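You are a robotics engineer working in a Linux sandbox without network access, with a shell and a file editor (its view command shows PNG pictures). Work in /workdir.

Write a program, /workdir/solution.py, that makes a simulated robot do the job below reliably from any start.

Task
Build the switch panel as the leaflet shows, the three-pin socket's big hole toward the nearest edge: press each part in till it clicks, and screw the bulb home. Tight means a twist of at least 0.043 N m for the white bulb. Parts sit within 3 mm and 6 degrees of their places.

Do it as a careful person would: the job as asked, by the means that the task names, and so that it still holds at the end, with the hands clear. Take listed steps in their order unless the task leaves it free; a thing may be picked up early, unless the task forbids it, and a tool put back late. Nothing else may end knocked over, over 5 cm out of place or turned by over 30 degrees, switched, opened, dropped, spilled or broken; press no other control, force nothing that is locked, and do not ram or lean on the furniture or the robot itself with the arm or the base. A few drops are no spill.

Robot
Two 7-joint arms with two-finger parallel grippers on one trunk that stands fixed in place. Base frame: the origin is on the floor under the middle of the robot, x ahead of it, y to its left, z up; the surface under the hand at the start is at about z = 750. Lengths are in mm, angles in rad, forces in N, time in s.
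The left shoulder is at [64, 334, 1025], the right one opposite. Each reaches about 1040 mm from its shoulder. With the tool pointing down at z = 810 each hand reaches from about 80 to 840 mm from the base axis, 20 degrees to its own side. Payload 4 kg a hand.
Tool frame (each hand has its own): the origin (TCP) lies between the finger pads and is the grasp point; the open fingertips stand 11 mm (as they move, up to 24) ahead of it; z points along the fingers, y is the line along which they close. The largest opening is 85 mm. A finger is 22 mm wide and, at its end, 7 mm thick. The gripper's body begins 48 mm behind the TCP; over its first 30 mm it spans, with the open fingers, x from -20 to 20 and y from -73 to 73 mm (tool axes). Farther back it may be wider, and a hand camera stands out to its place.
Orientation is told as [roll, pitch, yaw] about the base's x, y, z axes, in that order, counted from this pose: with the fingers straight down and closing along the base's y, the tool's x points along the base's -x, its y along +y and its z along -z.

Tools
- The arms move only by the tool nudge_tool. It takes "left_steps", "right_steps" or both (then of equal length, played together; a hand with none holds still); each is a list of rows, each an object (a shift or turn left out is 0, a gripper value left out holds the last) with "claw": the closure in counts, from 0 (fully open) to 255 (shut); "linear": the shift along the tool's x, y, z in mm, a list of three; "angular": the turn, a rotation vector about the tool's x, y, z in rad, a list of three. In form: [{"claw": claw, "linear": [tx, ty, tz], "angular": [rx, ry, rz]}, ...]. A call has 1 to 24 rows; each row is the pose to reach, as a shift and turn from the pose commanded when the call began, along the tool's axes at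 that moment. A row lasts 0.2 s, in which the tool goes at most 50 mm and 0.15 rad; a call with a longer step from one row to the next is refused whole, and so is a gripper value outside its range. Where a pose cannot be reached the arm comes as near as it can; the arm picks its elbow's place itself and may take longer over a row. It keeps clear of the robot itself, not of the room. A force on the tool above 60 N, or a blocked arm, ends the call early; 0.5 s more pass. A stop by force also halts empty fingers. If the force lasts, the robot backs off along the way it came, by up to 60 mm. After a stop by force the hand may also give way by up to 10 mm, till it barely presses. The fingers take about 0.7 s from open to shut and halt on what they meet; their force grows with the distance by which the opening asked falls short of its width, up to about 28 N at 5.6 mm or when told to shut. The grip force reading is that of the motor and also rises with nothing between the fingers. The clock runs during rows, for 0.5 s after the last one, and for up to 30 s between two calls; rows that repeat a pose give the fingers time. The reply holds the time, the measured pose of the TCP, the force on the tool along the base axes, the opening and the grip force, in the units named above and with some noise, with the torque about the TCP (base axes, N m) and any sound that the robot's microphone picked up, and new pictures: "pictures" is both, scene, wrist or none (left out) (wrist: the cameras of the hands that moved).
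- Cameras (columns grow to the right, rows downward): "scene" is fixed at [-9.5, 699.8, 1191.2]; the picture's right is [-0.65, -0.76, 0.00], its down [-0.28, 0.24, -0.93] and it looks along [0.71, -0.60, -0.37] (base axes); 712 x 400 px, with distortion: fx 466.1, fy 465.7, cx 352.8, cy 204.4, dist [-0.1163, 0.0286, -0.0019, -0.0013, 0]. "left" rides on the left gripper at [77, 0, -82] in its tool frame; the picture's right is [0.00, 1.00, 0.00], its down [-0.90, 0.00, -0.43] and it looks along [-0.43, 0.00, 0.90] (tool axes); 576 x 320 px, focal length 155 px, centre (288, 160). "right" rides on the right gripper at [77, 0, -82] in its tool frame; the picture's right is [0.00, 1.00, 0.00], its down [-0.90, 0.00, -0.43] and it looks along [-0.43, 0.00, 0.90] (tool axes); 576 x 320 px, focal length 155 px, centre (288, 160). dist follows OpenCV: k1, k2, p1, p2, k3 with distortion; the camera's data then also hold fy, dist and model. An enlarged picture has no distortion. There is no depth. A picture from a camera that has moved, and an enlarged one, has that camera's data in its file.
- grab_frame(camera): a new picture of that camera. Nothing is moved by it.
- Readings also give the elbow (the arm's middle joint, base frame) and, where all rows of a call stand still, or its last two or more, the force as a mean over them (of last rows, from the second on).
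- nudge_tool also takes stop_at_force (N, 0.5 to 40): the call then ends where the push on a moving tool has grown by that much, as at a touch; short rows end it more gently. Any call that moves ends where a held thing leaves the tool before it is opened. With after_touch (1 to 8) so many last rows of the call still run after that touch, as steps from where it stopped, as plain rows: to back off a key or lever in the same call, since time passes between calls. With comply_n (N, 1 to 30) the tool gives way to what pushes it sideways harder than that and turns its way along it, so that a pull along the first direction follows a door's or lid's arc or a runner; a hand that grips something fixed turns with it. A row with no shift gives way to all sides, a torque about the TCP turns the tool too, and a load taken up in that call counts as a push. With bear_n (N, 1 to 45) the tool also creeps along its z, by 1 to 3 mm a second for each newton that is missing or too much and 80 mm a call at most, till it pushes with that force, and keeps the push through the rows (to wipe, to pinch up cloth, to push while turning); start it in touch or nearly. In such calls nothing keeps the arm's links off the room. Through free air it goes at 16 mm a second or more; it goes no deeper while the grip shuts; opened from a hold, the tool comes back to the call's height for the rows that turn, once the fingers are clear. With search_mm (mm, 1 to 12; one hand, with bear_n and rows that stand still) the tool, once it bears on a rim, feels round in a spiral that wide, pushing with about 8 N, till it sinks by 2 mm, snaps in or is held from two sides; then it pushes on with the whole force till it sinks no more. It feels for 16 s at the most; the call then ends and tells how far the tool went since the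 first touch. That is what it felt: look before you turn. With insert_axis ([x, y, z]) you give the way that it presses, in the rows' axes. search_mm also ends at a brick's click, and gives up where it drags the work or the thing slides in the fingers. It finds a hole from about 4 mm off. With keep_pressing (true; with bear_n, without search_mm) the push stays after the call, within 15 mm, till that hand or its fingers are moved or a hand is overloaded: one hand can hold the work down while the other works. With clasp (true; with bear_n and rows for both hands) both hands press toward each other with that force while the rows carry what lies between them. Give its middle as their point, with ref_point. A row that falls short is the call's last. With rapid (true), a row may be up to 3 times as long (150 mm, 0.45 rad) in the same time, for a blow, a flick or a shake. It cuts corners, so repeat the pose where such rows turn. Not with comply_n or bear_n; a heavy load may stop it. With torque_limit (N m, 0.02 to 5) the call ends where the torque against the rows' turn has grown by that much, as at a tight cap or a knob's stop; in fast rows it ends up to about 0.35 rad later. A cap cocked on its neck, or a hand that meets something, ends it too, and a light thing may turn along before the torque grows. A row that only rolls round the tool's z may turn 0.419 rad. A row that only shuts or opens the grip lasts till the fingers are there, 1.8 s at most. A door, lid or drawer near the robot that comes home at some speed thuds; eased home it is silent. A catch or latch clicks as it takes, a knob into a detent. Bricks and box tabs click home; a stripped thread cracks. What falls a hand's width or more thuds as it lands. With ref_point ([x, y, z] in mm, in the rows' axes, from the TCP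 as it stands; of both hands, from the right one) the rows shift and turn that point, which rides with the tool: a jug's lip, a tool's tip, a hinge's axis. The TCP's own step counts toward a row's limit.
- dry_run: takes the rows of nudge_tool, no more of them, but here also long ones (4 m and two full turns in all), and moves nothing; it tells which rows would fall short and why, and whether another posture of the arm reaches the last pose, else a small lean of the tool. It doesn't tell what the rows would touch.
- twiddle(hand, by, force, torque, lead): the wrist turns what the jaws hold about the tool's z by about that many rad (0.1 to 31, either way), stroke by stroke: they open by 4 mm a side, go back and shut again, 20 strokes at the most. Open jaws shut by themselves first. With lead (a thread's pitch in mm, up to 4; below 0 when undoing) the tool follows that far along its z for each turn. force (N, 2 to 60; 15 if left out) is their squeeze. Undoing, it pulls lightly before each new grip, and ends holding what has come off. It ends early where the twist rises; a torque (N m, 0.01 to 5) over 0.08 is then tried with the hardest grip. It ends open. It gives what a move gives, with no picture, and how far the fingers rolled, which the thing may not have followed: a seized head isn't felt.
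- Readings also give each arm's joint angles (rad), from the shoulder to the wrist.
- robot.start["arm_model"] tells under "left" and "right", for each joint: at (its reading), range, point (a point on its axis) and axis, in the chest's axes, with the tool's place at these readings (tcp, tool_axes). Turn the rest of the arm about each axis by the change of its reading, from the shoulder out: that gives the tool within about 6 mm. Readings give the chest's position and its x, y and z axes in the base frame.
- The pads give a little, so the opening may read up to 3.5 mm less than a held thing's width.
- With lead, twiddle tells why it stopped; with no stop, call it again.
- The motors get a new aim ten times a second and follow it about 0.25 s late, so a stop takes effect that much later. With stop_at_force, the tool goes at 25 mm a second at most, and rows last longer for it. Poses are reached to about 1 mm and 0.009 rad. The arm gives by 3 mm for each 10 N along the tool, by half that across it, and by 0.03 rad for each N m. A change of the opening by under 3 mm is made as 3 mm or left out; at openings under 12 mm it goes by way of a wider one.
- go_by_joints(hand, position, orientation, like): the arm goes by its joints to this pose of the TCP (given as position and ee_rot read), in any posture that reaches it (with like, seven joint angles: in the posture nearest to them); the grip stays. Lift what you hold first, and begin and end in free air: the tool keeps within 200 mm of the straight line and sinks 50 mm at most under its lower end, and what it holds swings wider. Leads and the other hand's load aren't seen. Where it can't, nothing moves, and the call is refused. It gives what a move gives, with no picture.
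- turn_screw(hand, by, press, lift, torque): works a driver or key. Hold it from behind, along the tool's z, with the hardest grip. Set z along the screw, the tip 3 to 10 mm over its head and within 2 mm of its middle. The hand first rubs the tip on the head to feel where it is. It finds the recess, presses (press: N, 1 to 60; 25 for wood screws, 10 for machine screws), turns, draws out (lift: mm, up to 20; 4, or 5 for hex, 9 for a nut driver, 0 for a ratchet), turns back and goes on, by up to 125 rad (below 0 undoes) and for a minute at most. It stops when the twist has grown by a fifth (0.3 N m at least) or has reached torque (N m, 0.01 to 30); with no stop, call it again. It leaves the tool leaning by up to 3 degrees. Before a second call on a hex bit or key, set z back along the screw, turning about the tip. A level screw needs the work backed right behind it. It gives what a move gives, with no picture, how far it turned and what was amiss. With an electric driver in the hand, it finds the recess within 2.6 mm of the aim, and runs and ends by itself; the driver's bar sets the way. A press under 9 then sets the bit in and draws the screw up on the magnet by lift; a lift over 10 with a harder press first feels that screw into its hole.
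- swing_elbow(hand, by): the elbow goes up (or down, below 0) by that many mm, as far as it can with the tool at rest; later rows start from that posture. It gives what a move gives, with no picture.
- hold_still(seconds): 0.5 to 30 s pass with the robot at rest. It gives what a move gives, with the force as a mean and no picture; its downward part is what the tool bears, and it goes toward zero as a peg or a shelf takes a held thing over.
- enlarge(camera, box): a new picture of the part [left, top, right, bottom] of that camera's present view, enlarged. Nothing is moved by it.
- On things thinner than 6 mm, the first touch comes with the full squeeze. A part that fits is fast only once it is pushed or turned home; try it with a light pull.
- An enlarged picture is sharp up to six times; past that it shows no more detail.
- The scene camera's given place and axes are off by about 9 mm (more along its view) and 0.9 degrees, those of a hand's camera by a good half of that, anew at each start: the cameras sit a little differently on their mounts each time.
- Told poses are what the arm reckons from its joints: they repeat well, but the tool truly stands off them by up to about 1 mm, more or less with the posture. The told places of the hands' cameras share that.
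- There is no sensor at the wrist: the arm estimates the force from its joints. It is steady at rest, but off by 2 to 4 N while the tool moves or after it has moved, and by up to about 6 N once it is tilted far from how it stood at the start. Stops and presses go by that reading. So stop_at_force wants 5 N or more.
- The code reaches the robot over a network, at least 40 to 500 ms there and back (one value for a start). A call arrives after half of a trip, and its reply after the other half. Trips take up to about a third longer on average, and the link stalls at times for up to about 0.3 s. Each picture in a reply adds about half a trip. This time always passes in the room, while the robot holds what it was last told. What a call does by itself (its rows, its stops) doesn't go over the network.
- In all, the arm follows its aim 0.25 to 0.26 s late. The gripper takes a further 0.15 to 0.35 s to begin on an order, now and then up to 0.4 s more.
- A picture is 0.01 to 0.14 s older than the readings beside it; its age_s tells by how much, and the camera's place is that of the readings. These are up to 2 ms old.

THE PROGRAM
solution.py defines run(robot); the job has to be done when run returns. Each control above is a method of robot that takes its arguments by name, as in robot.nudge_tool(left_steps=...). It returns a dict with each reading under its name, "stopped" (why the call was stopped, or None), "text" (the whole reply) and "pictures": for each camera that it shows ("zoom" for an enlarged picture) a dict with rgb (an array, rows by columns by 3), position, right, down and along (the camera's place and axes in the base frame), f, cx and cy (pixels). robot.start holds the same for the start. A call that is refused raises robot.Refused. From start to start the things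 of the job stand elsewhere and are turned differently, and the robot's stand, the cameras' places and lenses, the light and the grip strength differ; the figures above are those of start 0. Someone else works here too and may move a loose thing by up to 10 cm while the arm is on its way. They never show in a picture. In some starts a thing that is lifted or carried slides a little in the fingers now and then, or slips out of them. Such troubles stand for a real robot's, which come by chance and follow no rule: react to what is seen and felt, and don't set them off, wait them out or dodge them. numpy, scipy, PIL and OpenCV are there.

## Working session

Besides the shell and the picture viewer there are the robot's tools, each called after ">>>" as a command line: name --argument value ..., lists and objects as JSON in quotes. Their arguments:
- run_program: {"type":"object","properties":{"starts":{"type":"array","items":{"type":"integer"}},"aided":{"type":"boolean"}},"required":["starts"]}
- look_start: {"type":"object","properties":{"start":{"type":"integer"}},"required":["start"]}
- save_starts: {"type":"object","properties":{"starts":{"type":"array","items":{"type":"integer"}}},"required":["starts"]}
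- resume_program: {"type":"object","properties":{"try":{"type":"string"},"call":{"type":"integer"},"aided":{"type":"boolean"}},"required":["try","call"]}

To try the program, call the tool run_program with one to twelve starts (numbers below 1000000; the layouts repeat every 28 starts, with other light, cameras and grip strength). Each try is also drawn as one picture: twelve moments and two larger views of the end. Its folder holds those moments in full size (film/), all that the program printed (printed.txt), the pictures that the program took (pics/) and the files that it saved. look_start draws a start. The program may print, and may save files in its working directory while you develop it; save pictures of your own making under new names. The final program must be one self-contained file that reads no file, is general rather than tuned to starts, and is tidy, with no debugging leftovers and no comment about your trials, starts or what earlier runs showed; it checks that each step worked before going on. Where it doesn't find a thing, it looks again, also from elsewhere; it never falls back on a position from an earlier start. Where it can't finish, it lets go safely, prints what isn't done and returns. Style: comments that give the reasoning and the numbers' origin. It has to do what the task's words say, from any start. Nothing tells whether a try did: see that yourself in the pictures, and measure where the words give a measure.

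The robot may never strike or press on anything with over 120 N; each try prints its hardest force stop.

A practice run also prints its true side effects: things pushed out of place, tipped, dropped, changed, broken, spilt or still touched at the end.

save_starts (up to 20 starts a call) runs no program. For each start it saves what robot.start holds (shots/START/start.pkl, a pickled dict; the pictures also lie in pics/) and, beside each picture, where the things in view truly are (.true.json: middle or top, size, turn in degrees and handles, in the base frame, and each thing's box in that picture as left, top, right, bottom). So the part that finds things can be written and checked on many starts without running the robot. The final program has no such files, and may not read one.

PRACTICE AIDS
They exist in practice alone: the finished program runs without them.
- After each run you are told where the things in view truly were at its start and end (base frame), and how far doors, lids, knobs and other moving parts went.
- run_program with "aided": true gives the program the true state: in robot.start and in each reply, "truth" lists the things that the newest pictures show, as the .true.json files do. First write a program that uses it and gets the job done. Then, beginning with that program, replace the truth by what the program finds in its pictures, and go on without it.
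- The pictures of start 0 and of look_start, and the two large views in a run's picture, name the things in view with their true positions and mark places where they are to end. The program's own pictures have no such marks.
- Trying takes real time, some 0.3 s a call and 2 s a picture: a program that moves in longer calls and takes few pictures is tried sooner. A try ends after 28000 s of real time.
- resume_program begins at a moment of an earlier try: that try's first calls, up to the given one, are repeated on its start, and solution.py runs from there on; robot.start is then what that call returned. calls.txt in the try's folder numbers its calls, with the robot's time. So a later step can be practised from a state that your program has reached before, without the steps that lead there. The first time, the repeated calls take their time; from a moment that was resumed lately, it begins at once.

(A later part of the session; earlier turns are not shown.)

>>> run_program --starts '[0,1,2,3]' --aided true

```text
start 0: the program ran to its end; ended at 2100 s after 1254 calls; force stops 1, the hardest at 60 N; side effects: none; picture: runs/020_start0/film.png
truly, at the start (base frame, mm): switch panel box middle [698.0, 60.0, 777.0], turned -90.0 degrees; white switch middle [458.0, 104.0, 762.0], turned -46.0 degrees; white switch middle [719.0, 396.0, 762.0], turned -73.0 degrees; white switch middle [634.0, 473.0, 762.0], turned -135.0 degrees; white switch middle [877.0, 332.0, 762.0], turned -20.0 degrees; white switch middle [430.0, 363.0, 762.0], turned 84.0 degrees; white switch middle [652.0, 318.0, 762.0], turned 116.0 degrees; porcelain fuse middle [840.0, 46.0, 762.0], turned -67.0 degrees; porcelain fuse middle [767.0, 307.0, 762.0],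 turned 42.0 degrees; porcelain fuse middle [869.0, 458.0, 762.0], turned -20.0 degrees; red indicator middle [401.0, -237.0, 762.0], turned -31.0 degrees; two-pin socket middle [606.0, -321.0, 762.0], turned 104.0 degrees; three-pin socket middle [672.0, -197.0, 762.0], turned 169.0 degrees; fan regulator middle [540.0, 73.0, 767.0], turned -48.0 degrees; batten holder middle [599.0, -168.0, 772.0], turned 82.0 degrees; blue knob middle [873.0, -225.0, 758.0], turned -101.0 degrees
truly, at the end (base frame, mm): switch panel box middle [698.0, 60.0, 777.0], turned -90.0 degrees; white switch middle [652.0, 125.0, 791.0], turned -91.0 degrees; white switch middle [652.0, 5.0, 791.0], turned 91.0 degrees; white switch middle [652.0, 85.0, 791.0], turned -91.0 degrees; white switch middle [653.0, 205.0, 791.0], turned 90.0 degrees; white switch middle [653.0, 45.0, 791.0], turned 90.0 degrees; white switch middle [653.0, 165.0, 791.0], turned 90.0 degrees; porcelain fuse middle [740.0, 206.0, 811.0], turned 90.0 degrees; porcelain fuse middle [740.0, 122.0, 811.0], turned 90.0 degrees; porcelain fuse middle [740.0, 164.0, 811.0], turned 90.0 degrees; red indicator middle [653.0, -35.0, 790.0], turned 91.0 degrees; two-pin socket middle [652.0, -80.0, 788.0], turned 90.0 degrees; three-pin socket middle [740.0, 70.0, 788.0], turned -90.0 degrees; fan regulator middle [740.0, 8.0, 794.0], turned -90.0 degrees; batten holder middle [740.0, -66.0, 802.0], turned 0.0 degrees; blue knob middle [740.0, 8.0, 809.0], turned -57.0 degrees
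rt 0.0 cost 0.6 askew slack 10
      #1224 nudge_tool stops so far: 1, the hardest at 60 N
      #1225 nudge_tool stops so far: 1, the hardest at 60 N
      #1226 nudge_tool stops so far: 1, the hardest at 60 N
    fit167 see_part q 0.69 [418.6  -0.7 770.6] [-2.1 -1.1 -0.2 -0.1  0.3 -1.8]
      #1228 nudge_tool stops so far: 1, the hardest at 60 N
      #1229 nudge_tool stops so far: 1, the hardest at 60 N
    line #1229 9 z 777.6 err [-0.1  0.3  0. ] 0.4 deg F [1.6 0.6 2.2] w 51.2
      #1230 nudge_tool stops so far: 1, the hardest at 60 N
      #1231 nudge_tool stops so far: 1, the hardest at 60 N
      #1232 nudge_tool stops so far: 1, the hardest at 60 N
      #1233 nudge_tool stops so far: 1, the hardest at 60 N
      #1234 nudge_tool stops so far: 1, the hardest at 60 N
    line #1234 6 z 778.1 err [-0.  -0.2  1.8] 0.3 deg F [ 0.3 -0.7  5.7] w 40.4
      #1235 nudge_tool stops so far: 1, the hardest at 60 N
      #1236 nudge_tool stops so far: 1, the hardest at 60 N
  t=2061 #1236 black plug right [420.   -0.2 770.8] 0 > 0 [420.    0.  770.8] w 41 short 0.0 cost 0.6 askew slack 10
      #1237 nudge_tool stops so far: 1, the hardest at 60 N
      #1238 nudge_tool stops so far: 1, the hardest at 60 N
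      #1239 nudge_tool stops so far: 1, the hardest at 60 N
      #1240 nudge_tool stops so far: 1, the hardest at 60 N
    fit168 see_part q 0.71 [421.5   2.4 770.5] [ 1.6  2.6 -0.2 -0.2  0.2 -1.5]
      #1242 nudge_tool stops so far: 1, the hardest at 60 N
      #1243 nudge_tool stops so far: 1, the hardest at 60 N
    line #1243 9 z 777.8 err [ 0.1 -0.7  0.3] 0.2 deg F [-2.1  1.   1.1] w 51.2
      #1244 nudge_tool stops so far: 1, the hardest at 60 N
      #1245 nudge_tool stops so far: 1, the hardest at 60 N
      #1246 nudge_tool stops so far: 1, the hardest at 60 N
      #1247 nudge_tool stops so far: 1, the hardest at 60 N
      #1248 nudge_tool stops so far: 1, the hardest at 60 N / stopped in row 5 (right hand): force
    line #1248 6 z 778.2 err [ 0.8 -0.5  2. ] 0.3 deg F [-3.   1.3  1. ] w 40.4
      #1249 nudge_tool stops so far: 1, the hardest at 60 N
      #1250 nudge_tool stops so far: 1, the hardest at 60 N
Looking again: the black plug can't be turned the right way
      #1251 nudge_tool stops so far: 1, the hardest at 60 N
      #1252 nudge_tool stops so far: 1, the hardest at 60 N
      #1253 nudge_tool stops so far: 1, the hardest at 60 N
      #1254 nudge_tool stops so far: 1, the hardest at 60 N
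Not done: black plug, bulb
real 2379

start 1: the program ran to its end; ended at 1068 s after 562 calls; force stops 0; side effects: none; picture: runs/020_start1/film.png
truly, at the start (base frame, mm): switch panel box middle [598.0, -40.0, 777.0], turned -90.0 degrees; white switch middle [424.0, -47.0, 762.0], turned -159.0 degrees; white switch middle [734.0, 167.0, 762.0], turned -107.0 degrees; white switch middle [392.0, 50.0, 762.0], turned -80.0 degrees; white switch middle [569.0, 202.0, 762.0], turned 48.0 degrees; white switch middle [580.0, 309.0, 762.0], turned 176.0 degrees; white switch middle [511.0, 338.0, 762.0], turned 96.0 degrees; porcelain fuse middle [742.0, 9.0, 762.0], turned 42.0 degrees; porcelain fuse middle [839.0, 263.0, 762.0], turned -38.0 degrees; porcelain fuse middle [737.0, 254.0, 762.0], turned -43.0 degrees; red indicator middle [412.0, -245.0, 762.0], turned -108.0 degrees; two-pin socket middle [461.0, -168.0, 762.0], turned -80.0 degrees; three-pin socket middle [363.0, -369.0, 762.0], turned -137.0 degrees; fan regulator middle [738.0, -153.0, 767.0], turned -120.0 degrees; batten holder middle [452.0, -331.0, 772.0], turned -96.0 degrees; blue knob middle [573.0, -339.0, 758.0], turned -28.0 degrees
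truly, at the end (base frame, mm): switch panel box middle [598.0, -40.0, 777.0], turned -90.0 degrees; white switch middle [553.0, -55.0, 791.0], turned 90.0 degrees; white switch middle [553.0, -15.0, 791.0], turned -90.0 degrees; white switch middle [553.0, -95.0, 791.0], turned 90.0 degrees; white switch middle [553.0, 25.0, 791.0], turned -90.0 degrees; white switch middle [552.0, 105.0, 791.0], turned 90.0 degrees; white switch middle [552.0, 65.0, 791.0], turned 90.0 degrees; porcelain fuse middle [640.0, 22.0, 811.0], turned 90.0 degrees; porcelain fuse middle [640.0, 64.0, 811.0], turned 90.0 degrees; porcelain fuse middle [640.0, 106.0, 811.0], turned 90.0 degrees; red indicator middle [553.0, -135.0, 790.0], turned 90.0 degrees; two-pin socket middle [552.0, -180.0, 788.0], turned -90.0 degrees; three-pin socket middle [640.0, -30.0, 788.0], turned -90.0 degrees; fan regulator middle [640.0, -92.0, 794.0], turned -90.0 degrees; batten holder middle [640.0, -166.0, 802.0], turned 90.0 degrees; blue knob middle [640.0, -92.0, 809.0], turned -89.0 degrees
.  -0.  -0. ]
    line #514  z 844.9 err [0.  0.4 0.1] 0.5 deg F [ 1.  -0.2 -0.4] w 38.0
    line #515 14 z 836.6 err [-0.6  0.3  2.8] 0.3 deg F [-0.6  0.   4.1] w 38.0
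      #516 nudge_tool heard: snap / stopped in row 8 (right hand): force
    line #516 24 z 830.2 err [ 0.3  0.3 20.6] 0.3 deg F [-1.  -0.2  0.7] w 38.0
  t=921 #518 bulb right [ 840.6 -365.2  762. ] 31 > 31 [ 544.  -290.5  762. ] w 45 short 0.0 cost 2.9  slack 16
    fit110 see_part q 0.80 [ 841.1 -364.7  761.6] [ 0.5  0.6 -0.4  0.1  0.6 -0.1]
    line #522 9 z 782.6 err [-0.   0.1  0. ] 0.1 deg F [0.  0.7 2. ] w 61.6
    fit111 see_held q 0.70 [ 544.2 -290.1  798.6] [ 0.5  1.1 -0.4  0.   0.1  0.4]
    fit112 see_held q 0.70 [ 544.1 -290.   798.3] [ 0.5  1.1 -0.6  0.1  0.1  0.5]
    line #528 6 z 783.3 err [ 0.6 -0.7  0.9] 0.3 deg F [4.5 0.1 5.3] w 43.2
  t=943 #530 bulb right [ 544.6 -291.2  762. ] 28v > 49 (126, 42, 20.7) w 45 short 0.0 cost 0.7  slack 16
      #531 swing_elbow 
    fit113 see_part q 0.96 [ 544.3 -291.4  761.7] [-0.3 -0.2 -0.3  0.4 -0.   0.5]
    line #535 9 z 783.1 err [ 0.7 -0.8 -0.2] 0.2 deg F [-0.1  3.2 -2. ] w 59.6
    fit114 see_held q 0.91 [ 640.4 -166.   857.9] [ 0.4  0.5 -0.2 -0.3  0.3 -0. ]
    fit115 see_held q 0.91 [ 640.3 -166.2  857.8] [ 0.3  0.2 -0.2 -0.6  0.3 -0. ]
    fit116 see_panel q 1.00 [598.7 -39.5 791.9] [ 0.6  0.9 -0.1  0.  -0.   0.1]
    line #542  z 887.4 err [0.9 0.  0.2] 0.2 deg F [4.2 1.1 2.6] w 43.2
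    line #543  z 886.4 err [-0.3  0.4 -0.8] 0.3 deg F [ 4.2 -0.3  2.2] w 43.2
    line #544 14 z 876.5 err [-0.2 -0.1  0.3] 0.5 deg F [ 5.1 -0.3  3.4] w 43.2
    line #545 7 z 873.0 err [0.2 0.5 2.1] 0.3 deg F [4.2 0.9 7.3] w 43.2
    fit117 see_panel q 0.99 [597.9 -39.9 791.5] [-0.2  0.5 -0.5  0.1 -0.1  0. ]
    fit118 see_seated q 1.00 [ 639.8 -165.9  812.3] [ 0.   0.  -0.5 -0.2  0.8  0. ]
    fit119 see_panel q 0.99 [597.8 -39.9 791.6] [-0.2  0.5 -0.4  0.1 -0.1  0. ]
    line #553  z 869.2 err [ 0.5  0.2 -0.1] 0.3 deg F [ 1.9  0.7 -0.5] w 65.6
    line #554  z 869.2 err [ 0.4  0.2 -0.1] 0.3 deg F [ 2.   0.6 -0.5] w 65.6
      #555 twiddle fingers rolled: 12.444 / strokes: 7 / stopped: the twist at the wrist rose to the torque asked for
      #556 twiddle fingers rolled: 0.035 / strokes: 2 / stopped: the twist at the wrist rose to the torque asked for
    fit120 see_panel q 0.98 [597.5 -40.1 791.7] [-0.5  0.3 -0.3  0.1 -0.1  0. ]
    fit121 see_seated q 1.00 [ 639.5 -166.1  805.5] [ 0.   0.  -3.6 -0.1  0.9  0. ]
The panel is built.
real 1334

start 2: the program ran to its end; ended at 961 s after 486 calls; force stops 0; side effects: none; picture: runs/020_start2/film.png
truly, at the start (base frame, mm): switch panel box middle [598.0, 10.0, 777.0], turned -90.0 degrees; white switch middle [599.0, 243.0, 762.0], turned -57.0 degrees; white switch middle [389.0, 421.0, 762.0], turned 121.0 degrees; white switch middle [730.0, 234.0, 762.0], turned 104.0 degrees; white switch middle [438.0, 225.0, 762.0], turned -90.0 degrees; white switch middle [387.0, 49.0, 762.0], turned 152.0 degrees; white switch middle [741.0, 421.0, 762.0], turned 169.0 degrees; porcelain fuse middle [739.0, 29.0, 762.0], turned 61.0 degrees; porcelain fuse middle [377.0, 153.0, 762.0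], turned 151.0 degrees; porcelain fuse middle [543.0, 368.0, 762.0], turned -28.0 degrees; red indicator middle [464.0, -172.0, 762.0], turned 162.0 degrees; two-pin socket middle [353.0, -357.0, 762.0], turned -174.0 degrees; three-pin socket middle [329.0, -114.0, 762.0], turned -67.0 degrees; fan regulator middle [712.0, -436.0, 767.0], turned -163.0 degrees; batten holder middle [879.0, -279.0, 772.0], turned -35.0 degrees; blue knob middle [750.0, -140.0, 758.0], turned -111.0 degrees
truly, at the end (base frame, mm): switch panel box middle [598.0, 10.0, 777.0], turned -90.0 degrees; white switch middle [552.0, 155.0, 791.0], turned 90.0 degrees; white switch middle [552.0, -45.0, 791.0], turned 90.0 degrees; white switch middle [552.0, 75.0, 791.0], turned -90.0 degrees; white switch middle [552.0, 35.0, 791.0], turned 90.0 degrees; white switch middle [552.0, -5.0, 791.0], turned -90.0 degrees; white switch middle [552.0, 115.0, 791.0], turned -90.0 degrees; porcelain fuse middle [640.0, 72.0, 811.0], turned 90.0 degrees; porcelain fuse middle [640.0, 114.0, 811.0], turned 90.0 degrees; porcelain fuse middle [640.0, 156.0, 811.0], turned 90.0 degrees; red indicator middle [552.0, -85.0, 790.0], turned -90.0 degrees; two-pin socket middle [552.0, -130.0, 788.0], turned 90.0 degrees; three-pin socket middle [640.0, 20.0, 788.0], turned -90.0 degrees; fan regulator middle [640.0, -42.0, 794.0], turned 90.0 degrees; batten holder middle [640.0, -116.0, 802.0], turned 0.0 degrees; blue knob middle [640.0, -42.0, 809.0], turned -36.0 degrees
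opped in row 7 (right hand): force
    line #437 24 z 823.4 err [ 0.4 -0.2 18.5] 0.3 deg F [-1.1 -1.1  3.3] w 36.0
  t=802 #439 black plug right [ 360.2 -253.5  762.9] 9 > 9 (-10, 42, 8) w 38 short 0.0 cost 0.2  slack 16
    fit101 see_part q 0.74 [ 361.1 -253.7  762.8] [ 0.9 -0.1 -0.1 -0.1  0.   0.4]
    line #444 9 z 791.9 err [-0.1  0.2  0.4] 0.3 deg F [-0.8  1.5  0.7] w 54.0
    fit102 see_held q 0.85 [639.7  19.1 848. ] [-0.5 -1.2  0.5  0.1 -0.1  0. ]
    fit103 see_held q 0.88 [639.7  18.6 847.4] [-0.5 -1.7 -0.1  0.2 -0.1  0.1]
    fit104 see_panel q 0.98 [597.9   9.  791.6] [ 0.1 -1.4 -0.4  0.  -0.   0. ]
    line #452  z 845.0 err [-0.3  0.2  0.8] 0.5 deg F [-2.2 -1.7 -0.4] w 38.0
    line #453 14 z 835.0 err [0.1 0.1 1.8] 0.4 deg F [-3.2  0.4  3.5] w 38.0
      #454 nudge_tool heard: snap / stopped in row 8 (right hand): force
    line #454 24 z 828.5 err [-0.1 -0.1 20.5] 0.1 deg F [-4.4 -0.9  1.6] w 38.0
  t=834 #456 bulb right [ 576.4 -420.2  762. ] 31v > 49 (126, 42, 20.7) w 45 short 0.0 cost 2.1  slack 16
    fit105 see_part q 0.98 [ 577.  -421.5  761.9] [ 0.5 -1.3 -0.1 -0.  -0.1 -0.3]
    line #460 9 z 783.8 err [ 0.5 -0.2  0.3] 0.4 deg F [ 1.4  0.4 -1.8] w 60.8
    fit106 see_held q 0.86 [ 639.8 -117.1  859.3] [-0.1 -0.8 -0.7  0.5 -0.   0. ]
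    fit107 see_held q 0.86 [ 639.7 -116.6  859.1] [-0.1 -0.2 -0.9  1.1  0.1 -0. ]
    fit108 see_panel q 0.71 [598.    9.1 791.9] [ 0.2 -1.3 -0.1  0.  -0.  -0. ]
    line #467  z 886.5 err [0.  0.4 0. ] 0.2 deg F [-1.9 -2.6  0.3] w 43.2
    line #468 14 z 875.5 err [-0.1 -0.   0. ] 0.3 deg F [-2.3 -2.3  0.5] w 43.2
    line #469 7 z 871.7 err [0.3 0.  1.5] 0.0 deg F [-2.3 -2.   3.9] w 43.2
    fit109 see_panel q 0.97 [597.6   9.9 791.6] [-0.3 -0.4 -0.4  0.  -0.1 -0. ]
    fit110 see_seated q 0.99 [ 639.6 -116.1  812.5] [ 0.   0.  -0.2  0.   0.7  0. ]
    fit111 see_panel q 0.99 [597.5   9.9 791.6] [-0.3 -0.4 -0.4  0.  -0.1 -0. ]
    line #477  z 870.0 err [-0.3  0.5  0.5] 0.3 deg F [-2.4 -0.1 -1.3] w 65.2
    line #478  z 868.7 err [-0.1 -0.4 -0.8] 0.5 deg F [-2.8 -0.5  0.1] w 65.2
      #479 twiddle fingers rolled: 12.444 / strokes: 7 / stopped: the twist at the wrist rose to the torque asked for
      #480 twiddle fingers rolled: 0.035 / strokes: 2 / stopped: the twist at the wrist rose to the torque asked for
    fit112 see_panel q 0.98 [597.6   9.8 791.7] [-0.2 -0.5 -0.3  0.1 -0.1 -0. ]
    fit113 see_seated q 1.00 [ 639.6 -116.2  805.6] [ 0.   0.  -2.7 -0.   0.8  0. ]
The panel is built.
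real 1191

start 3: the program ran to its end; ended at 1173 s after 609 calls; force stops 0; side effects: none; picture: runs/020_start3/film.png
truly, at the start (base frame, mm): switch panel box middle [598.0, -90.0, 777.0], turned -90.0 degrees; white switch middle [368.0, -17.0, 762.0], turned -124.0 degrees; white switch middle [325.0, 82.0, 762.0], turned 159.0 degrees; white switch middle [397.0, 225.0, 762.0], turned -66.0 degrees; white switch middle [817.0, 256.0, 762.0], turned 31.0 degrees; white switch middle [648.0, 151.0, 762.0], turned -127.0 degrees; white switch middle [528.0, 132.0, 762.0], turned 133.0 degrees; porcelain fuse middle [625.0, 365.0, 762.0], turned 156.0 degrees; porcelain fuse middle [597.0, 244.0, 762.0], turned 166.0 degrees; porcelain fuse middle [734.0, 185.0, 762.0], turned 107.0 degrees; red indicator middle [291.0, -185.0, 762.0], turned -161.0 degrees; two-pin socket middle [466.0, -90.0, 762.0], turned 143.0 degrees; three-pin socket middle [327.0, -479.0, 762.0], turned -8.0 degrees; fan regulator middle [604.0, -307.0, 767.0], turned -93.0 degrees; batten holder middle [581.0, -446.0, 772.0], turned 58.0 degrees; blue knob middle [713.0, -512.0, 758.0], turned 142.0 degrees
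truly, at the end (base frame, mm): switch panel box middle [597.0, -90.0, 777.0], turned -90.0 degrees; white switch middle [552.0, -105.0, 791.0], turned 91.0 degrees; white switch middle [552.0, -145.0, 791.0], turned 90.0 degrees; white switch middle [552.0, -25.0, 791.0], turned 90.0 degrees; white switch middle [551.0, 55.0, 791.0], turned 90.0 degrees; white switch middle [551.0, 15.0, 791.0], turned 91.0 degrees; white switch middle [552.0, -65.0, 791.0], turned 90.0 degrees; porcelain fuse middle [639.0, 14.0, 811.0], turned 90.0 degrees; porcelain fuse middle [639.0, -28.0, 811.0], turned 90.0 degrees; porcelain fuse middle [639.0, 56.0, 811.0], turned 90.0 degrees; red indicator middle [552.0, -185.0, 790.0], turned -90.0 degrees; two-pin socket middle [552.0, -230.0, 788.0], turned 90.0 degrees; three-pin socket middle [639.0, -79.0, 788.0], turned -90.0 degrees; fan regulator middle [640.0, -141.0, 794.0], turned -90.0 degrees; batten holder middle [640.0, -215.0, 802.0], turned 90.0 degrees; blue knob middle [640.0, -141.0, 809.0], turned -174.0 degrees
F [-0.6  0.2 -1.4] w 38.1
    line #562 14 z 839.3 err [0.7 0.8 5.9] 0.1 deg F [-3.  -1.8  5.7] w 38.1
      #563 nudge_tool the right tool went since the first touch: [-0.7, 0.0, -5.3] / stopped in row 2 (right hand): it sank and bears again, or is held from two sides; the commanded pose is now the measured one
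      #564 nudge_tool heard: snap / stopped in row 7 (right hand): force
    line #564 24 z 828.8 err [ 0.2 -0.5 21.4] 0.3 deg F [ 0.4 -1.6 -1.2] w 38.1
  t=1026 #566 bulb right [ 691.9 -233.   761.5] 11 > 11 [ 561.7 -345.3  762. ] w 45 short 0.0 cost 2.6  slack 16
    fit118 see_part q 0.90 [ 691.7 -232.6  760.8] [-0.2  0.5 -0.7  0.1  0.6  0.3]
    line #570 9 z 783.4 err [-0.5  0.6  0.1] 0.2 deg F [ 0.3  0.6 -1. ] w 60.9
    fit119 see_held q 0.52 [ 561.  -344.5  796.5] [-0.4 -0.9 -0.6  0.3 -0.2 -0. ]
    fit120 see_held q 0.77 [ 560.2 -344.6  794.4] [-1.1 -0.9 -2.7 -1.6  1.1  0.6]
    line #576 6 z 785.2 err [ 0.2 -0.3  0.3] 0.4 deg F [-0.7 -0.3 -0.7] w 43.8
  t=1050 #578 bulb right [ 562.  -345.6  762. ] 28v > 49 (126, 42, 20.7) w 45 short 0.0 cost 0.7  slack 16
    fit121 see_part q 0.79 [ 561.6 -345.1  761.3] [-0.4  0.5 -0.7  0.9 -0.6 -0.6]
    line #582 9 z 781.7 err [ 0.  -0.  -0.4] 0.4 deg F [ 1.9 -1.  -0.3] w 60.5
    fit122 see_held q 0.81 [ 639.2 -216.7  857.6] [-0.5 -0.3 -1.3  0.2 -0.3  0. ]
    fit123 see_held q 0.86 [ 639.3 -216.6  856.6] [-0.4 -0.1 -2.2  0.3 -0.5 -0. ]
    fit124 see_panel q 0.65 [595.4 -88.7 791.7] [-1.8  1.6 -0.3  0.   0.   0.1]
    line #590  z 886.8 err [-0.2  0.3 -0.4] 0.5 deg F [ 0.8 -1.2  0.2] w 43.0
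    line #591 14 z 876.6 err [0.2 0.4 0.4] 0.0 deg F [ 0.5 -0.5 -1.3] w 43.0
    line #592 7 z 872.5 err [ 0.1 -0.6  1.6] 0.1 deg F [0.2 0.3 1.2] w 43.0
      #595 swing_elbow 
    fit125 see_panel q 0.95 [596.9 -89.9 791.2] [-0.3  0.4 -0.8  0.1 -0.1 -0. ]
    fit126 see_seated q 1.00 [ 639.4 -215.8  811.7] [ 0.   0.  -1.  -0.4  0.7  0. ]
    fit127 see_panel q 0.83 [596.8 -89.8 791.1] [-0.4  0.4 -0.9  0.1 -0.1 -0. ]
    line #601  z 868.8 err [0.4 0.3 0.1] 0.1 deg F [-1.  -0.2 -1.5] w 65.5
      #602 twiddle fingers rolled: 11.903 / strokes: 6 / stopped: the twist at the wrist rose to the torque asked for
      #603 twiddle fingers rolled: 0.035 / strokes: 2 / stopped: the twist at the wrist rose to the torque asked for
    fit128 see_panel q 0.91 [596.9 -89.7 791.2] [-0.2  0.6 -0.8  0.1 -0.1 -0. ]
    fit129 see_seated q 1.00 [ 639.4 -215.5  804.7] [ 0.   0.  -4.4 -0.2  0.7  0. ]
The panel is built.
real 1501
```

```bash
cd /workdir && for n in 0 1 2 3; do echo "== $n"; grep -E "Looking again|SURVEY|NEW|Not done|built|pressed|the hardest at" runs/020_start$n/printed.txt | grep -v "stops so far: 1, the hardest at 60 N$" | cut -c1-220 | head -30; done; grep -n "hardest" runs/020_start0/printed.txt | head -2
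```

```text
== 0
  SURVEY #44 18 missing [] low [('two-pin socket', [606.0, -321.0, 766.0], 0.38), ('black plug', [699.0, -337.0, 763.0], 0.33)]
    pressed 32 left 19
    pressed 40 left 29v
    pressed 40 left 19
Looking again: the fuse isn't where it was seen
  SURVEY #139 17 missing [] low [('two-pin socket', [606.0, -321.0, 766.0], 0.42), ('black plug', [699.0, -337.0, 763.0], 0.38)]
  NEW []
    pressed 32 left 10
    pressed 32 left 10
    pressed 32 left 20
    pressed 32 left 50
    pressed 32 left 9
    pressed 32 left 0
    pressed 32 left 0
    pressed 32 right 20
    pressed 40 right 20v
      #450 nudge_tool heard: snap / stops so far: 1, the hardest at 60 N / stopped in row 10 (right hand): the force on the tool passed its limit at 60 N (the readings are from after the stop); the commanded pose is now 
    pressed 32 right 30v
      #465 nudge_tool the right tool went since the first touch: [-1.3, -2.0, -10.6] / stops so far: 1, the hardest at 60 N / stopped in row 2 (right hand): it sank and bears again, or is held from two sides; the command
      #466 nudge_tool heard: snap / stops so far: 1, the hardest at 60 N / stopped in row 7 (right hand): force
      #491 nudge_tool heard: snap / stops so far: 1, the hardest at 60 N / stopped in row 11 (left hand): force
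    pressed 32 left 19
      #507 nudge_tool heard: snap / stops so far: 1, the hardest at 60 N / stopped in row 7 (right hand): force
      #536 nudge_tool heard: snap / stops so far: 1, the hardest at 60 N / stopped in row 8 (right hand): force
      #554 nudge_tool stops so far: 1, the hardest at 60 N / stopped in row 4 (right hand): force
      #561 nudge_tool stops so far: 1, the hardest at 60 N / stopped in row 10 (right hand): force
    pressed 32 right 31v
      #568 nudge_tool stops so far: 1, the hardest at 60 N / stopped in row 10 (left hand): force
    pressed 40 left 20
      #574 nudge_tool stops so far: 1, the hardest at 60 N / stopped in row 10 (left hand): force
== 1
  SURVEY #44 18 missing [] low []
    pressed 32 left 0
    pressed 32 left 0
    pressed 32 left 10
Looking again: the fan regulator isn't in the fingers
  SURVEY #227 13 missing [] low []
  NEW [('fan regulator', [740.0, -81.0, 766.0], 1.0)]
    pressed 32 left 20
    pressed 32 left 0
    pressed 32 left 10
    pressed 40 left 0
    pressed 32 left 0
    pressed 32 left 0
    pressed 32 right 0
    pressed 32 right 0
    pressed 32 right 0
The panel is built.
== 2
  SURVEY #45 18 missing [] low [('two-pin socket', [352.0, -357.0, 766.0], 0.43)]
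    pressed 32 left 0
    pressed 32 left 0
    pressed 32 right 0
    pressed 32 left 0
    pressed 32 left 0
    pressed 32 left 0
    pressed 32 right 0
    pressed 32 left 0
    pressed 32 right 0
The panel is built.
== 3
  SURVEY #44 18 missing [] low [('black plug', [618.0, -374.0, 763.0], 0.4)]
    pressed 32 left 0
    pressed 32 left 10
    pressed 32 left 10
    pressed 32 right 0
    pressed 32 right 0
    pressed 40 right 19
    pressed 40 right 19
Looking again: the fan regulator isn't in its place
  SURVEY #248 13 missing [] low [('fan regulator', [640.0, -137.0, 804.0], 0.47), ('black plug', [618.0, -374.0, 763.0], 0.4)]
  NEW [('fan regulator', [640.0, -137.0, 804.0], 1.0)]
Looking again: the fan regulator isn't where it was seen
  SURVEY #296 13 missing [] low [('black plug', [618.0, -374.0, 763.0], 0.39)]
  NEW [('fan regulator', [508.0, 281.0, 766.0], 1.0)]
    pressed 32 left 51
    pressed 32 left 10
    pressed 32 left 10
    pressed 32 left 0
    pressed 32 left 0
    pressed 32 left 0
    pressed 32 right 0
The panel is built.
236:      #450 nudge_tool heard: snap / stops so far: 1, the hardest at 60 N / stopped in row 10 (right hand): the force on the tool passed its limit at 60 N (the readings are from after the stop); the commanded pose is now the measured one
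238:      #451 nudge_tool stops so far: 1, the hardest at 60 N
```

View /workdir/runs/020_start0/film.png

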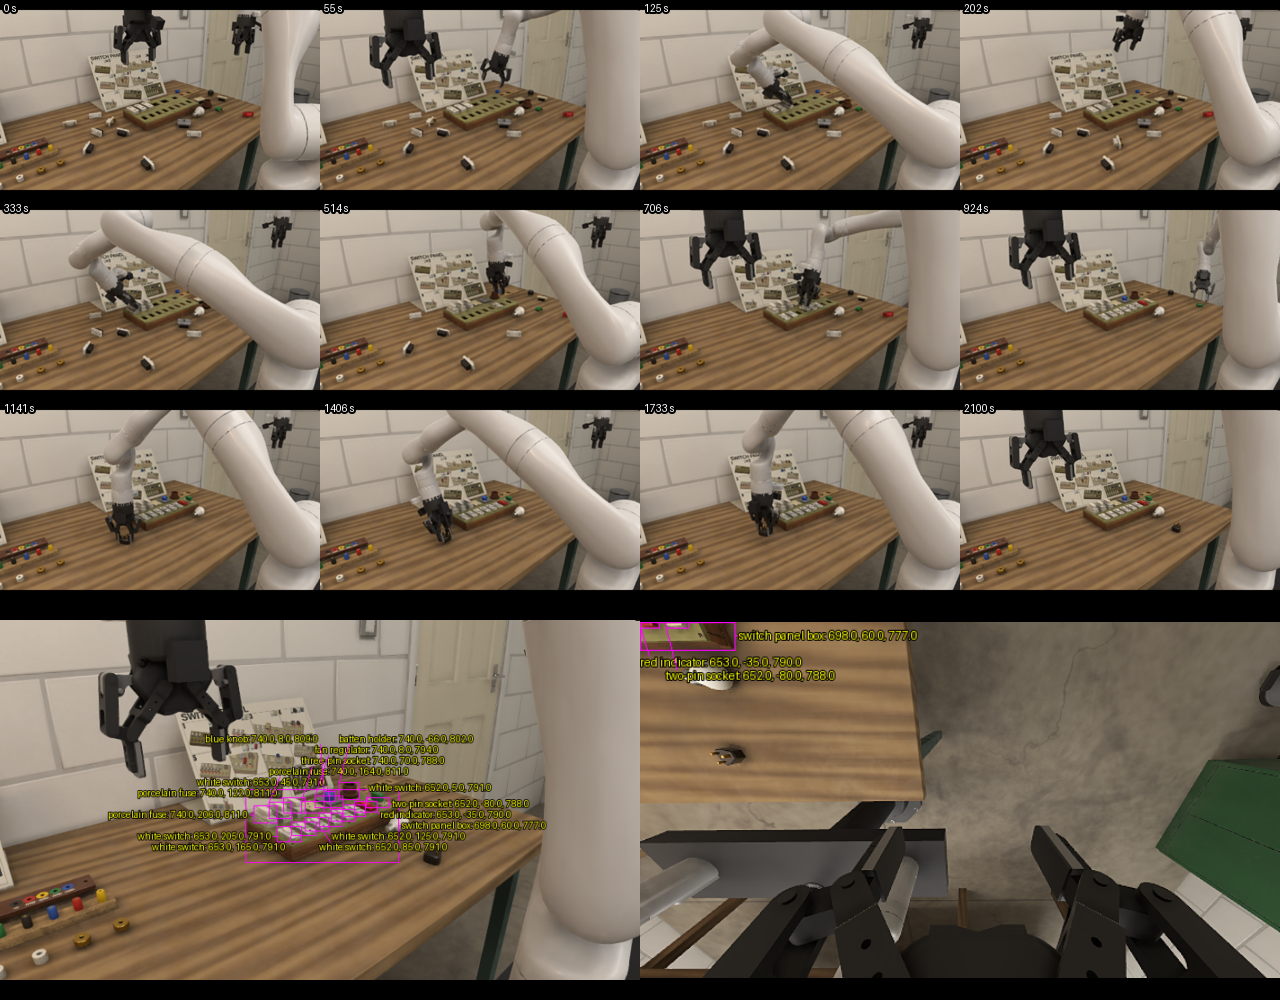

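```bash
cd /workdir && cat > dev/lg.sh <<'E'
# lg.sh run : cleaned log
sed -e 's/stops so far: [0-9]*, the hardest at [0-9]* N//' -e 's/nudge_tool  *\/ /nudge_tool /' -e 's/; the commanded pose is now the measured one//' -e 's/stopped in row \([0-9]*\) ([a-z]* hand)/row\1/' runs/$1/printed.txt | grep -vE "nudge_tool *$|swing_elbow *$" | cut -c1-${2:-170}
E
sh dev/lg.sh 020_start0 | grep -n "black plug" | head -5; sh dev/lg.sh 020_start0 | awk '/black plug right|black plug left/{f=1} f' | head -60
```

```text
1:  SURVEY #44 18 missing [] low [('two-pin socket', [606.0, -321.0, 766.0], 0.38), ('black plug', [699.0, -337.0, 763.0], 0.33)]
41:  SURVEY #139 17 missing [] low [('two-pin socket', [606.0, -321.0, 766.0], 0.42), ('black plug', [699.0, -337.0, 763.0], 0.38)]
285:  t=947 #538 black plug right [ 699.2 -337.   762.8] 29 > 29 (-10, 42, 8) w 36 short 5.2 cost 1.1  slack 16
310:Looking again: the black plug doesn't click home
312:  SURVEY #612 2 missing [] low [('black plug', [743.0, 70.0, 806.0], 0.7)]
  t=947 #538 black plug right [ 699.2 -337.   762.8] 29 > 29 (-10, 42, 8) w 36 short 5.2 cost 1.1  slack 16
    fit115 see_part q 1.00 [ 698.2 -337.3  762.4] [-1.  -0.3 -0.4 -0.1 -0.2 -0.3]
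    line #543 9 z 788.6 err [ 0.5 -0.1 -0.5] 0.2 deg F [-1.4  0.3 -1.6] w 52.0
    fit116 see_held q 0.96 [741.6  69.4 845.3] [ 0.9 -1.2 -0.9  0.2  0.1 -0.1]
    fit117 see_held q 0.96 [741.5  69.4 844.9] [ 0.8 -1.1 -1.3  0.4  0.3 -0.2]
    fit118 see_panel q 0.98 [699.3  60.5 792. ] [ 0.8  0.3 -0.  -0.   0.  -0.1]
    line #551  z 842.9 err [-0.2 -0.8 -0.6] 0.3 deg F [ 0.1  1.6 -0.7] w 36.0
    line #552  z 844.0 err [0.2 0.9 0.5] 0.3 deg F [-1.2  1.  -1.9] w 36.0
    line #553 14 z 837.1 err [ 0.3 -0.5  4.6] 0.4 deg F [-2.1 -0.2  3.7] w 36.0
      #554 nudge_tool row4: force
    line #554 7 z 833.6 err [-0.1 -0.1  2.8] 0.2 deg F [ 0.1  0.3 -0.8] w 36.0
    fit119 see_panel q 0.93 [700.3  62.9 792.2] [ 1.8  2.6  0.2  0.   0.  -0.2]
      #561 nudge_tool row10: force
    line #561 32 z 854.8 err [ 3.4  2.8 35.9] 1.5 deg F [-0.2  1.6 -0.4] w 0.0
    pressed 32 right 31v
    fit120 see_panel q 0.95 [698.8  60.1 791.6] [ 0.3 -0.1 -0.4  0.  -0.   0.1]
      #568 nudge_tool row10: force
    line #568 40 z 853.3 err [ 3.3 -1.9 42.2] 1.0 deg F [ 0.7 -0.2  3.1] w 0.0
    pressed 40 left 20
    fit121 see_panel q 0.92 [697.2  59.9 791.3] [-1.4 -0.4 -0.7  0.   0.1 -0.1]
      #574 nudge_tool row10: force
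    line #574 40 z 854.2 err [ 0.9 -1.  43.5] 0.7 deg F [0.2 1.  5. ] w 0.0
    pressed 40 left 29v
    fit122 see_panel q 0.96 [697.5  59.7 791.4] [-1.1 -0.5 -0.6 -0.   0.1 -0.1]
    fit123 see_seated q 0.66 [739.6  69.7 805.9] [ 0.2 -0.1 -0.2  0.4  3.6 -0. ]
Looking again: the black plug doesn't click home
    fit124 check_panel q 0.93 [698.7  60.5 792. ] [ 0.2  0.2 -0.   0.   0.   0. ]
  SURVEY #612 2 missing [] low [('black plug', [743.0, 70.0, 806.0], 0.7)]
  NEW []
  t=1052 #612 black plug left [743.3  70.  806. ] 30 > 30 [596. 340. 806.] w 41 short 0.0 cost 1.0 askew slack 10
    fit125 see_part q 0.97 [742.9  69.1 805.8] [-0.4 -0.9 -0.2  0.5  0.3  0.5]
    line #616 9 z 832.3 err [ 0.3 -0.2 -0.1] 0.4 deg F [3.8 0.3 2.4] w 51.2
    line #621 6 z 831.0 err [ 0.5 -0.1  0.3] 0.3 deg F [1.  1.1 0.5] w 40.4
  t=1085 #623 black plug left [596.5 339.9 806. ] 9 > 9 (-10, 42, 8) w 36 short 1.1 cost 1.4  slack 16
    fit126 see_part q 0.00 [597.2 340.2 806. ] [ 0.7  0.3 -0.  -0.   0.  -0.3]
Looking again: the black plug isn't where it was seen
    fit127 check_panel q 0.92 [698.6  60.4 792. ] [-0.1 -0.1 -0.  -0.  -0.  -0. ]
  SURVEY #659 2 missing [] low [('black plug', [638.0, 282.0, 771.0], 0.31)]
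  NEW [('black plug', [638.0, 282.0, 771.0], -1.0)]
  t=1115 #659 black plug left [638.4 282.  771.2] 0 > 0 [596.  340.  771.2] w 41 short 0.0 cost 0.6 askew slack 10
    fit128 see_part q 0.76 [639.1 280.6 771. ] [ 0.8 -1.4 -0.2 -0.1 -0.3 -1.3]
    line #663 9 z 777.8 err [-0.2 -0.2 -0.2] 0.3 deg F [ 1.3 -2.5  1.6] w 51.2
    line #668 6 z 777.9 err [-0.  -0.5  1.7] 0.4 deg F [1.6 0.6 4. ] w 40.4
  t=1144 #670 black plug left [596.  339.5 771.2] 0 > 0 [596.  340.  771.2] w 41 short 0.0 cost 0.6 askew slack 10
    fit129 see_part q 0.74 [594.1 341.6 771. ] [-1.9  2.1 -0.2  0.3  0.2 -0.2]
    line #675 9 z 777.5 err [ 0.3 -0.  -0.4] 0.2 deg F [-1.   0.1  1.9] w 51.2
    line #681 6 z 777.9 err [0.  0.2 2. ] 0.2 deg F [ 0.9 -0.9  2.5] w 40.4
  t=1168 #683 black plug left [596.  340.2 771.2] 0 > 0 [596.  340.  771.2] w 39 short 0.0 cost 0.7 askew slack 10
    fit130 see_part q 0.81 [595.8 338.3 771. ] [-0.2 -1.9 -0.2 -0.1  0.3 -1. ]
    line #688 9 z 778.0 err [-0.8  0.5 -0.2] 0.2 deg F [2.3 0.4 0.7] w 48.0
    line #694 6 z 778.3 err [ 0.5 -0.7  1.7] 0.2 deg F [ 0.1 -1.6  3.1] w 37.2
  t=1195 #696 black plug left [596.5 339.3 771.2] 0 > 0 [596.  340.  771.2] w 39 short 0.0 cost 0.7 askew slack 10
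    fit131 see_part q 0.69 [598.5 341.3 771. ] [ 2.   2.  -0.2 -0.1 -0.5 -0.8]
    line #701 9 z 778.4 err [-0.5  0.   0.3] 0.1 deg F [ 2.9 -2.1  2. ] w 47.6
      #706 nudge_tool row5: force
    line #706 6 z 778.7 err [0.1 0.2 1.9] 0.3 deg F [1.3 1.3 3. ] w 37.2
  t=1217 #708 black plug left [596.1 340.2 771.2] 20 > 20 [596.  340.  771.2] w 41 short 0.0 cost 1.0 askew slack 10
    fit132 see_part q 0.68 [596.3 338.7 771.1] [ 0.1 -1.5 -0.2  0.  -0.1  0.3]
    line #712 9 z 776.8 err [ 0.4  0.1 -0.1] 0.4 deg F [-1.1 -0.4  3.5] w 50.8
    line #717 6 z 777.1 err [ 0.3 -0.5  1.8] 0.2 deg F [0.9 0.3 5.9] w 40.4
```

```bash
cd /workdir && sh dev/lg.sh 020_start0 | head -75 | tail -62; echo ...; sh dev/lg.sh 020_start0 | sed -n '195,240p'
```

```text
    fit7 see_panel q 0.93 [697.9  58.8 791.8] [-0.7 -1.4 -0.2  0.  -0.   0.1]
    line #69  z 835.2 err [ 0.1 -0.3 -0.1] 0.3 deg F [ 0.9 -0.1  0.5] w 60.0
    line #70 14 z 829.6 err [ 0.1 -0.3  3.5] 0.4 deg F [-0.8  0.9  4.1] w 60.0
    line #71 7 z 827.2 err [0.2 0.1 2.1] 0.1 deg F [-1.8  1.4  7.5] w 60.0
    fit8 see_panel q 0.91 [698.8  60.  791.6] [ 0.3 -0.3 -0.4  0.   0.   0. ]
      #77 nudge_tool row9: force
    line #77 32 z 856.9 err [ 1.5  0.5 31.6] 0.3 deg F [-0.4  0.6  4.8] w 0.0
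    pressed 32 left 19
    fit9 see_panel q 0.90 [697.7  59.6 790.9] [-0.8 -0.6 -1.1 -0.1  0.  -0. ]
      #83 nudge_tool row10: force
    line #83 40 z 855.5 err [ 0.8 -0.5 38.2] 0.4 deg F [-1.1 -0.4  1.3] w 0.0
    pressed 40 left 29v
    fit10 see_panel q 0.89 [698.8  60.  791.5] [ 0.3 -0.2 -0.5  0.   0.   0. ]
      #89 nudge_tool heard: snap / row10: force
    line #89 40 z 854.1 err [ 0.8  0.4 36.1] 0.1 deg F [-0.6  0.9  4.8] w 0.0
    pressed 40 left 19
  t=166 #90 fuse left [862.5 460.2 762. ] 30 > 29 [501.  250.8 762. ] w 60 short 0.0 cost 4.6  slack 16
    fit11 see_part q 0.95 [864.  459.  761.8] [ 1.5 -1.2 -0.1  0.2  0.3 -0. ]
    line #94 9 z 775.3 err [-0.1 -0.  -0.1] 0.3 deg F [-1.1  0.7  3.6] w 76.4
    fit12 see_held q 0.94 [501.4 248.8 795.9] [-0.  -0.3 -0.2 -0.3  0.2 -0. ]
    fit13 see_held q 0.94 [501.4 248.8 796.3] [-0.  -0.3  0.2 -1.   0.6 -0. ]
      #100 nudge_tool row5: force
    line #100 6 z 776.0 err [ 0.6 -0.6  1.8] 0.3 deg F [ 0.6 -1.1  3.9] w 60.0
  t=186 #102 fuse left [501.6 250.2 762. ] 50v > 40 (-104, 42, 13) w 60 short 5.8 cost 2.3  slack 16
    fit14 see_part q 0.39 [503.2 252.1 761.6] [ 1.6  1.8 -0.4  0.   0.   2.5]
Looking again: the fuse isn't where it was seen
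    fit15 check_panel q 0.90 [698.5  60.3 792. ] [-0. -0. -0.  0.  0. -0.]
  SURVEY #139 17 missing [] low [('two-pin socket', [606.0, -321.0, 766.0], 0.42), ('black plug', [699.0, -337.0, 763.0], 0.38)]
  NEW []
  t=219 #139 fuse left [500.7 250.1 761.4] 50v > 40 (-104, 42, 13) w 60 short 5.8 cost 2.6  slack 16
    fit16 see_part q 0.63 [501.2 250.2 760.7] [ 0.5  0.1 -0.7  0.   0.  -0.5]
    line #143 9 z 770.3 err [-0.1  0.  -0.4] 0.0 deg F [ 2.  -1.8  1.1] w 76.0
    fit17 see_held q 0.95 [740.7 163.7 851. ] [-0.  -0.3 -0.3  0.   0.   0. ]
    fit18 see_held q 0.92 [740.7 163.7 850.6] [-0.  -0.3 -0.7 -0.   0.   0.1]
    fit19 see_panel q 0.83 [697.9  59.  792. ] [-0.6 -1.3  0.   0.  -0.   0.1]
    line #151  z 835.9 err [0.4 0.  0.1] 0.4 deg F [ 0.   1.7 -0.6] w 60.0
    line #152 14 z 829.8 err [0.6 0.  3.2] 0.6 deg F [ 0.6 -1.   5.8] w 60.0
    line #153 7 z 827.3 err [-0.2 -0.2  1.7] 0.2 deg F [ 0.4 -0.2  6.5] w 60.0
    fit20 see_panel q 0.84 [698.1  59.8 791.4] [-0.4 -0.5 -0.6 -0.   0.   0. ]
      #160 nudge_tool heard: snap / row10: force
    line #160 32 z 853.3 err [ 0.2 -0.6 29. ] 0.4 deg F [-0.5 -1.   5.5] w 0.0
    pressed 32 left 10
  t=276 #161 fuse right [837.4  52.4 761.8] 30 > 29 [406.8 231.  762. ] w 23 short 0.0 cost 6.3  slack 8
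    fit21 see_part q 0.87 [839.7  52.  761.6] [ 2.3 -0.4 -0.1  0.2  0.  -0.3]
    line #166 9 z 779.4 err [-0.2  0.7 -0.5] 0.5 deg F [ 1.3  0.7 -1.5] w 30.4
    fit22 see_held q 0.68 [408.2 233.5 794.5] [ 1.4  0.9 -0.3 -0.1  0.2 -0.1]
    fit23 see_held q 0.70 [408.2 233.6 793.9] [ 1.4  0.9 -0.8 -0.9 -0.1 -0.3]
    line #172 6 z 779.3 err [0.2 0.3 0.8] 0.3 deg F [-0.8  0.2  1. ] w 23.2
  t=302 #174 fuse left [407.  231.3 762. ] 50v > 40 (-146, 42, 13) w 60 short 5.8 cost 2.6  slack 16
    fit24 see_part q 0.45 [410.2 232.7 761.8] [ 3.2  1.4 -0.2 -0.   0.  -0.1]
    line #180 9 z 771.9 err [0.3 0.5 0.1] 0.3 deg F [ 3.7 -1.4 -0.5] w 76.0
    fit25 see_held q 0.55 [740.5 205.9 851.5] [ 0.1 -0.8  0.   0.1  0.  -0. ]
    fit26 see_held q 0.44 [740.5 205.2 849.1] [ 0.  -1.4 -2.4  1.8  0.   0. ]
    fit27 see_held q 0.96 [740.4 205.1 846. ] [-0.1  1.7 -1.7 -1.5 -0.   0.1]
    fit28 see_panel q 0.81 [698.   58.8 792. ] [-0.5 -1.5 -0.   0.  -0.1 -0. ]
    line #187  z 841.5 err [0.4 0.5 0.6] 0.1 deg F [ 0.6 -0.1  0.1] w 60.0
    line #188  z 839.9 err [-0.5 -0.4 -1. ] 0.4 deg F [ 0.8 -0.3  1.1] w 60.0
    line #189 14 z 835.1 err [-0.1 -0.6  3.5] 0.6 deg F [-1.8  1.1  4.6] w 60.0
    line #190 7 z 832.6 err [-0.2  0.2  2. ] 0.1 deg F [-2.7  1.   8.2] w 60.0
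    fit29 see_panel q 0.85 [698.1  59.8 791.5] [-0.5 -0.4 -0.5  0.   0.   0. ]
      #196 nudge_tool heard: snap / row10: force
    line #196 32 z 853.4 err [ 1.3  0.2 28.9] 0.6 deg F [0.2 0.4 4.6] w 0.0
...
    line #389 9 z 774.7 err [ 0.3 -0.3 -0.5] 0.3 deg F [ 0.  -0.7 -1. ] w 73.2
    fit82 see_held q 0.60 [652.4  87.  843. ] [ 0.2  1.6 -0.2 -0.2  0.  -0. ]
    fit83 see_held q 0.79 [652.4  87.1 841.8] [ 0.2  1.6 -1.4 -2.5  0.  -0.1]
    fit84 see_panel q 0.97 [699.2  62.6 790.5] [ 0.6  2.4 -1.5 -0.1  0.1  0. ]
    line #397  z 827.4 err [ 0.3 -0.1 -0.1] 0.3 deg F [ 0.2  0.2 -1.2] w 56.8
    line #398 14 z 820.0 err [-0.9  0.6  3.5] 0.3 deg F [-2.8 -0.6  4.3] w 56.8
    line #399 7 z 815.2 err [0.  0.  2.6] 0.1 deg F [-4.8 -1.2  7.7] w 56.8
    fit85 see_panel q 0.85 [699.3  61.6 790.3] [ 0.8  1.4 -1.7 -0.1  0.1 -0.1]
      #405 nudge_tool row10: force
    line #405 32 z 831.1 err [ 2.   1.9 36. ] 0.7 deg F [-1.4 -1.6  2.7] w 34.0
    pressed 32 right 20
    fit86 see_panel q 0.79 [697.4  61.2 791.9] [-1.1  1.  -0.1 -0.  -0.  -0. ]
      #411 nudge_tool heard: snap / row12: force
    line #411 40 z 826.9 err [ 1.6 -0.  37.5] 0.6 deg F [-0.4 -1.2  1.2] w 26.8
    pressed 40 right 20v
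  t=724 #412 white switch right [457.6 105.1 761.6] 11 > 11 [ 494.  -289.1  761.8] w 57 short 0.0 cost 3.5  slack 16
    fit87 see_part q 0.87 [458.2 107.5 761.4] [ 0.6  2.4 -0.2 -0.7 -0.7 -0.4]
    line #417 9 z 776.0 err [ 0.1 -0.7  0.4] 0.4 deg F [-0.6 -0.6 -0.8] w 73.2
    fit88 see_held q 0.64 [ 493.5 -288.7  796.1] [-0.9  0.3  0.1  0.3  0.  -0.1]
    fit89 see_held q 0.70 [ 493.3 -288.6  796.3] [-1.   0.4  0.3  2.3  0.  -0.1]
    line #424 6 z 776.1 err [0.7 0.  1.5] 0.3 deg F [-0.2 -1.1  0.9] w 56.8
  t=754 #426 white switch right [ 494.7 -289.1  761.8] 38v > 39 (-65, -46, 0) w 57 short 6.0 cost 1.7  slack 16
    fit90 see_part q 0.77 [ 494.6 -288.   761.4] [-0.1  1.  -0.3  0.1 -0.  -0.2]
    line #431 9 z 774.5 err [-0.4 -0.3 -0.6] 0.2 deg F [-1.3  0.1 -1.8] w 72.8
    fit91 see_held q 0.77 [652.4 126.3 841.5] [ 0.2  1.6 -0.3 -0.2  0.   0.2]
    fit92 see_held q 0.79 [652.4 126.2 841.1] [ 0.1  1.5 -0.7 -1.8 -0.   0.1]
    fit93 see_panel q 0.87 [700.   62.8 790.7] [ 1.5  2.5 -1.3 -0.2  0.   0.1]
    line #439  z 826.2 err [ 0.2  0.7 -0.7] 0.3 deg F [-0.4  0.9 -1.3] w 56.8
    line #440  z 827.6 err [-0.3 -0.3  0.7] 0.3 deg F [ 0.2  1.3 -1.7] w 56.8
    line #441 14 z 819.9 err [-0.9  0.4  4. ] 0.2 deg F [-3.1  0.1  5.2] w 56.8
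      #442 nudge_tool row4: force
    line #442 7 z 815.6 err [ 0.1 -0.1  3.7] 0.3 deg F [-1.5  0.8 -0.2] w 56.8
    fit94 see_panel q 0.90 [696.5  61.8 792. ] [-2.   1.6 -0.  -0.  -0.   0.2]
      #450 nudge_tool heard: snap /  / row10: the force on the tool passed its limit at 60 N (the readings are from after the stop)
    line #450 32 z 826.3 err [ 1.6  0.7 29.6] 0.9 deg F [-1.5 -0.7 -1. ] w 35.2
    pressed 32 right 30v
  t=798 #451 two-pin socket right [ 606.3 -321.2  765.8] 0 > 0 (140, -46, 0) w 57 short 0.0 cost 0.2  slack 16
    fit95 see_part q 0.97 [ 605.5 -320.4  765.3] [-0.8  0.8 -0.5 -0.1 -0.1  0.3]
    line #455 9 z 785.3 err [-0.   0.3 -0.6] 0.2 deg F [-0.2 -0.2 -0.5] w 73.2
    fit96 see_held q 0.80 [651.6 -80.5 842.4] [-1.  -0.1 -0.7 -0.3 -0.   0. ]
    fit97 see_held q 0.81 [651.7 -80.3 842.1] [-0.9  0.1 -1.  -1.2 -0.1  0. ]
    fit98 see_panel q 0.78 [697.   62.8 791.3] [-1.5  2.5 -0.7 -0.   0.  -0.1]
    line #462  z 832.4 err [-0.2  0.8  0.3] 0.3 deg F [-0.2 -0.8 -0.1] w 57.2
    line #463  z 832.2 err [0.6 0.1 0.1] 0.5 deg F [-1.1 -0.7 -0.9] w 57.2
    line #464 14 z 828.4 err [ 0.6 -0.5  7.3] 0.4 deg F [-1.9 -1.7  8. ] w 57.2
      #465 nudge_tool the right tool went since the first touch: [-1.3, -2.0, -10.6] /  / row2: it sank and bears again, or is held from two sides
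```

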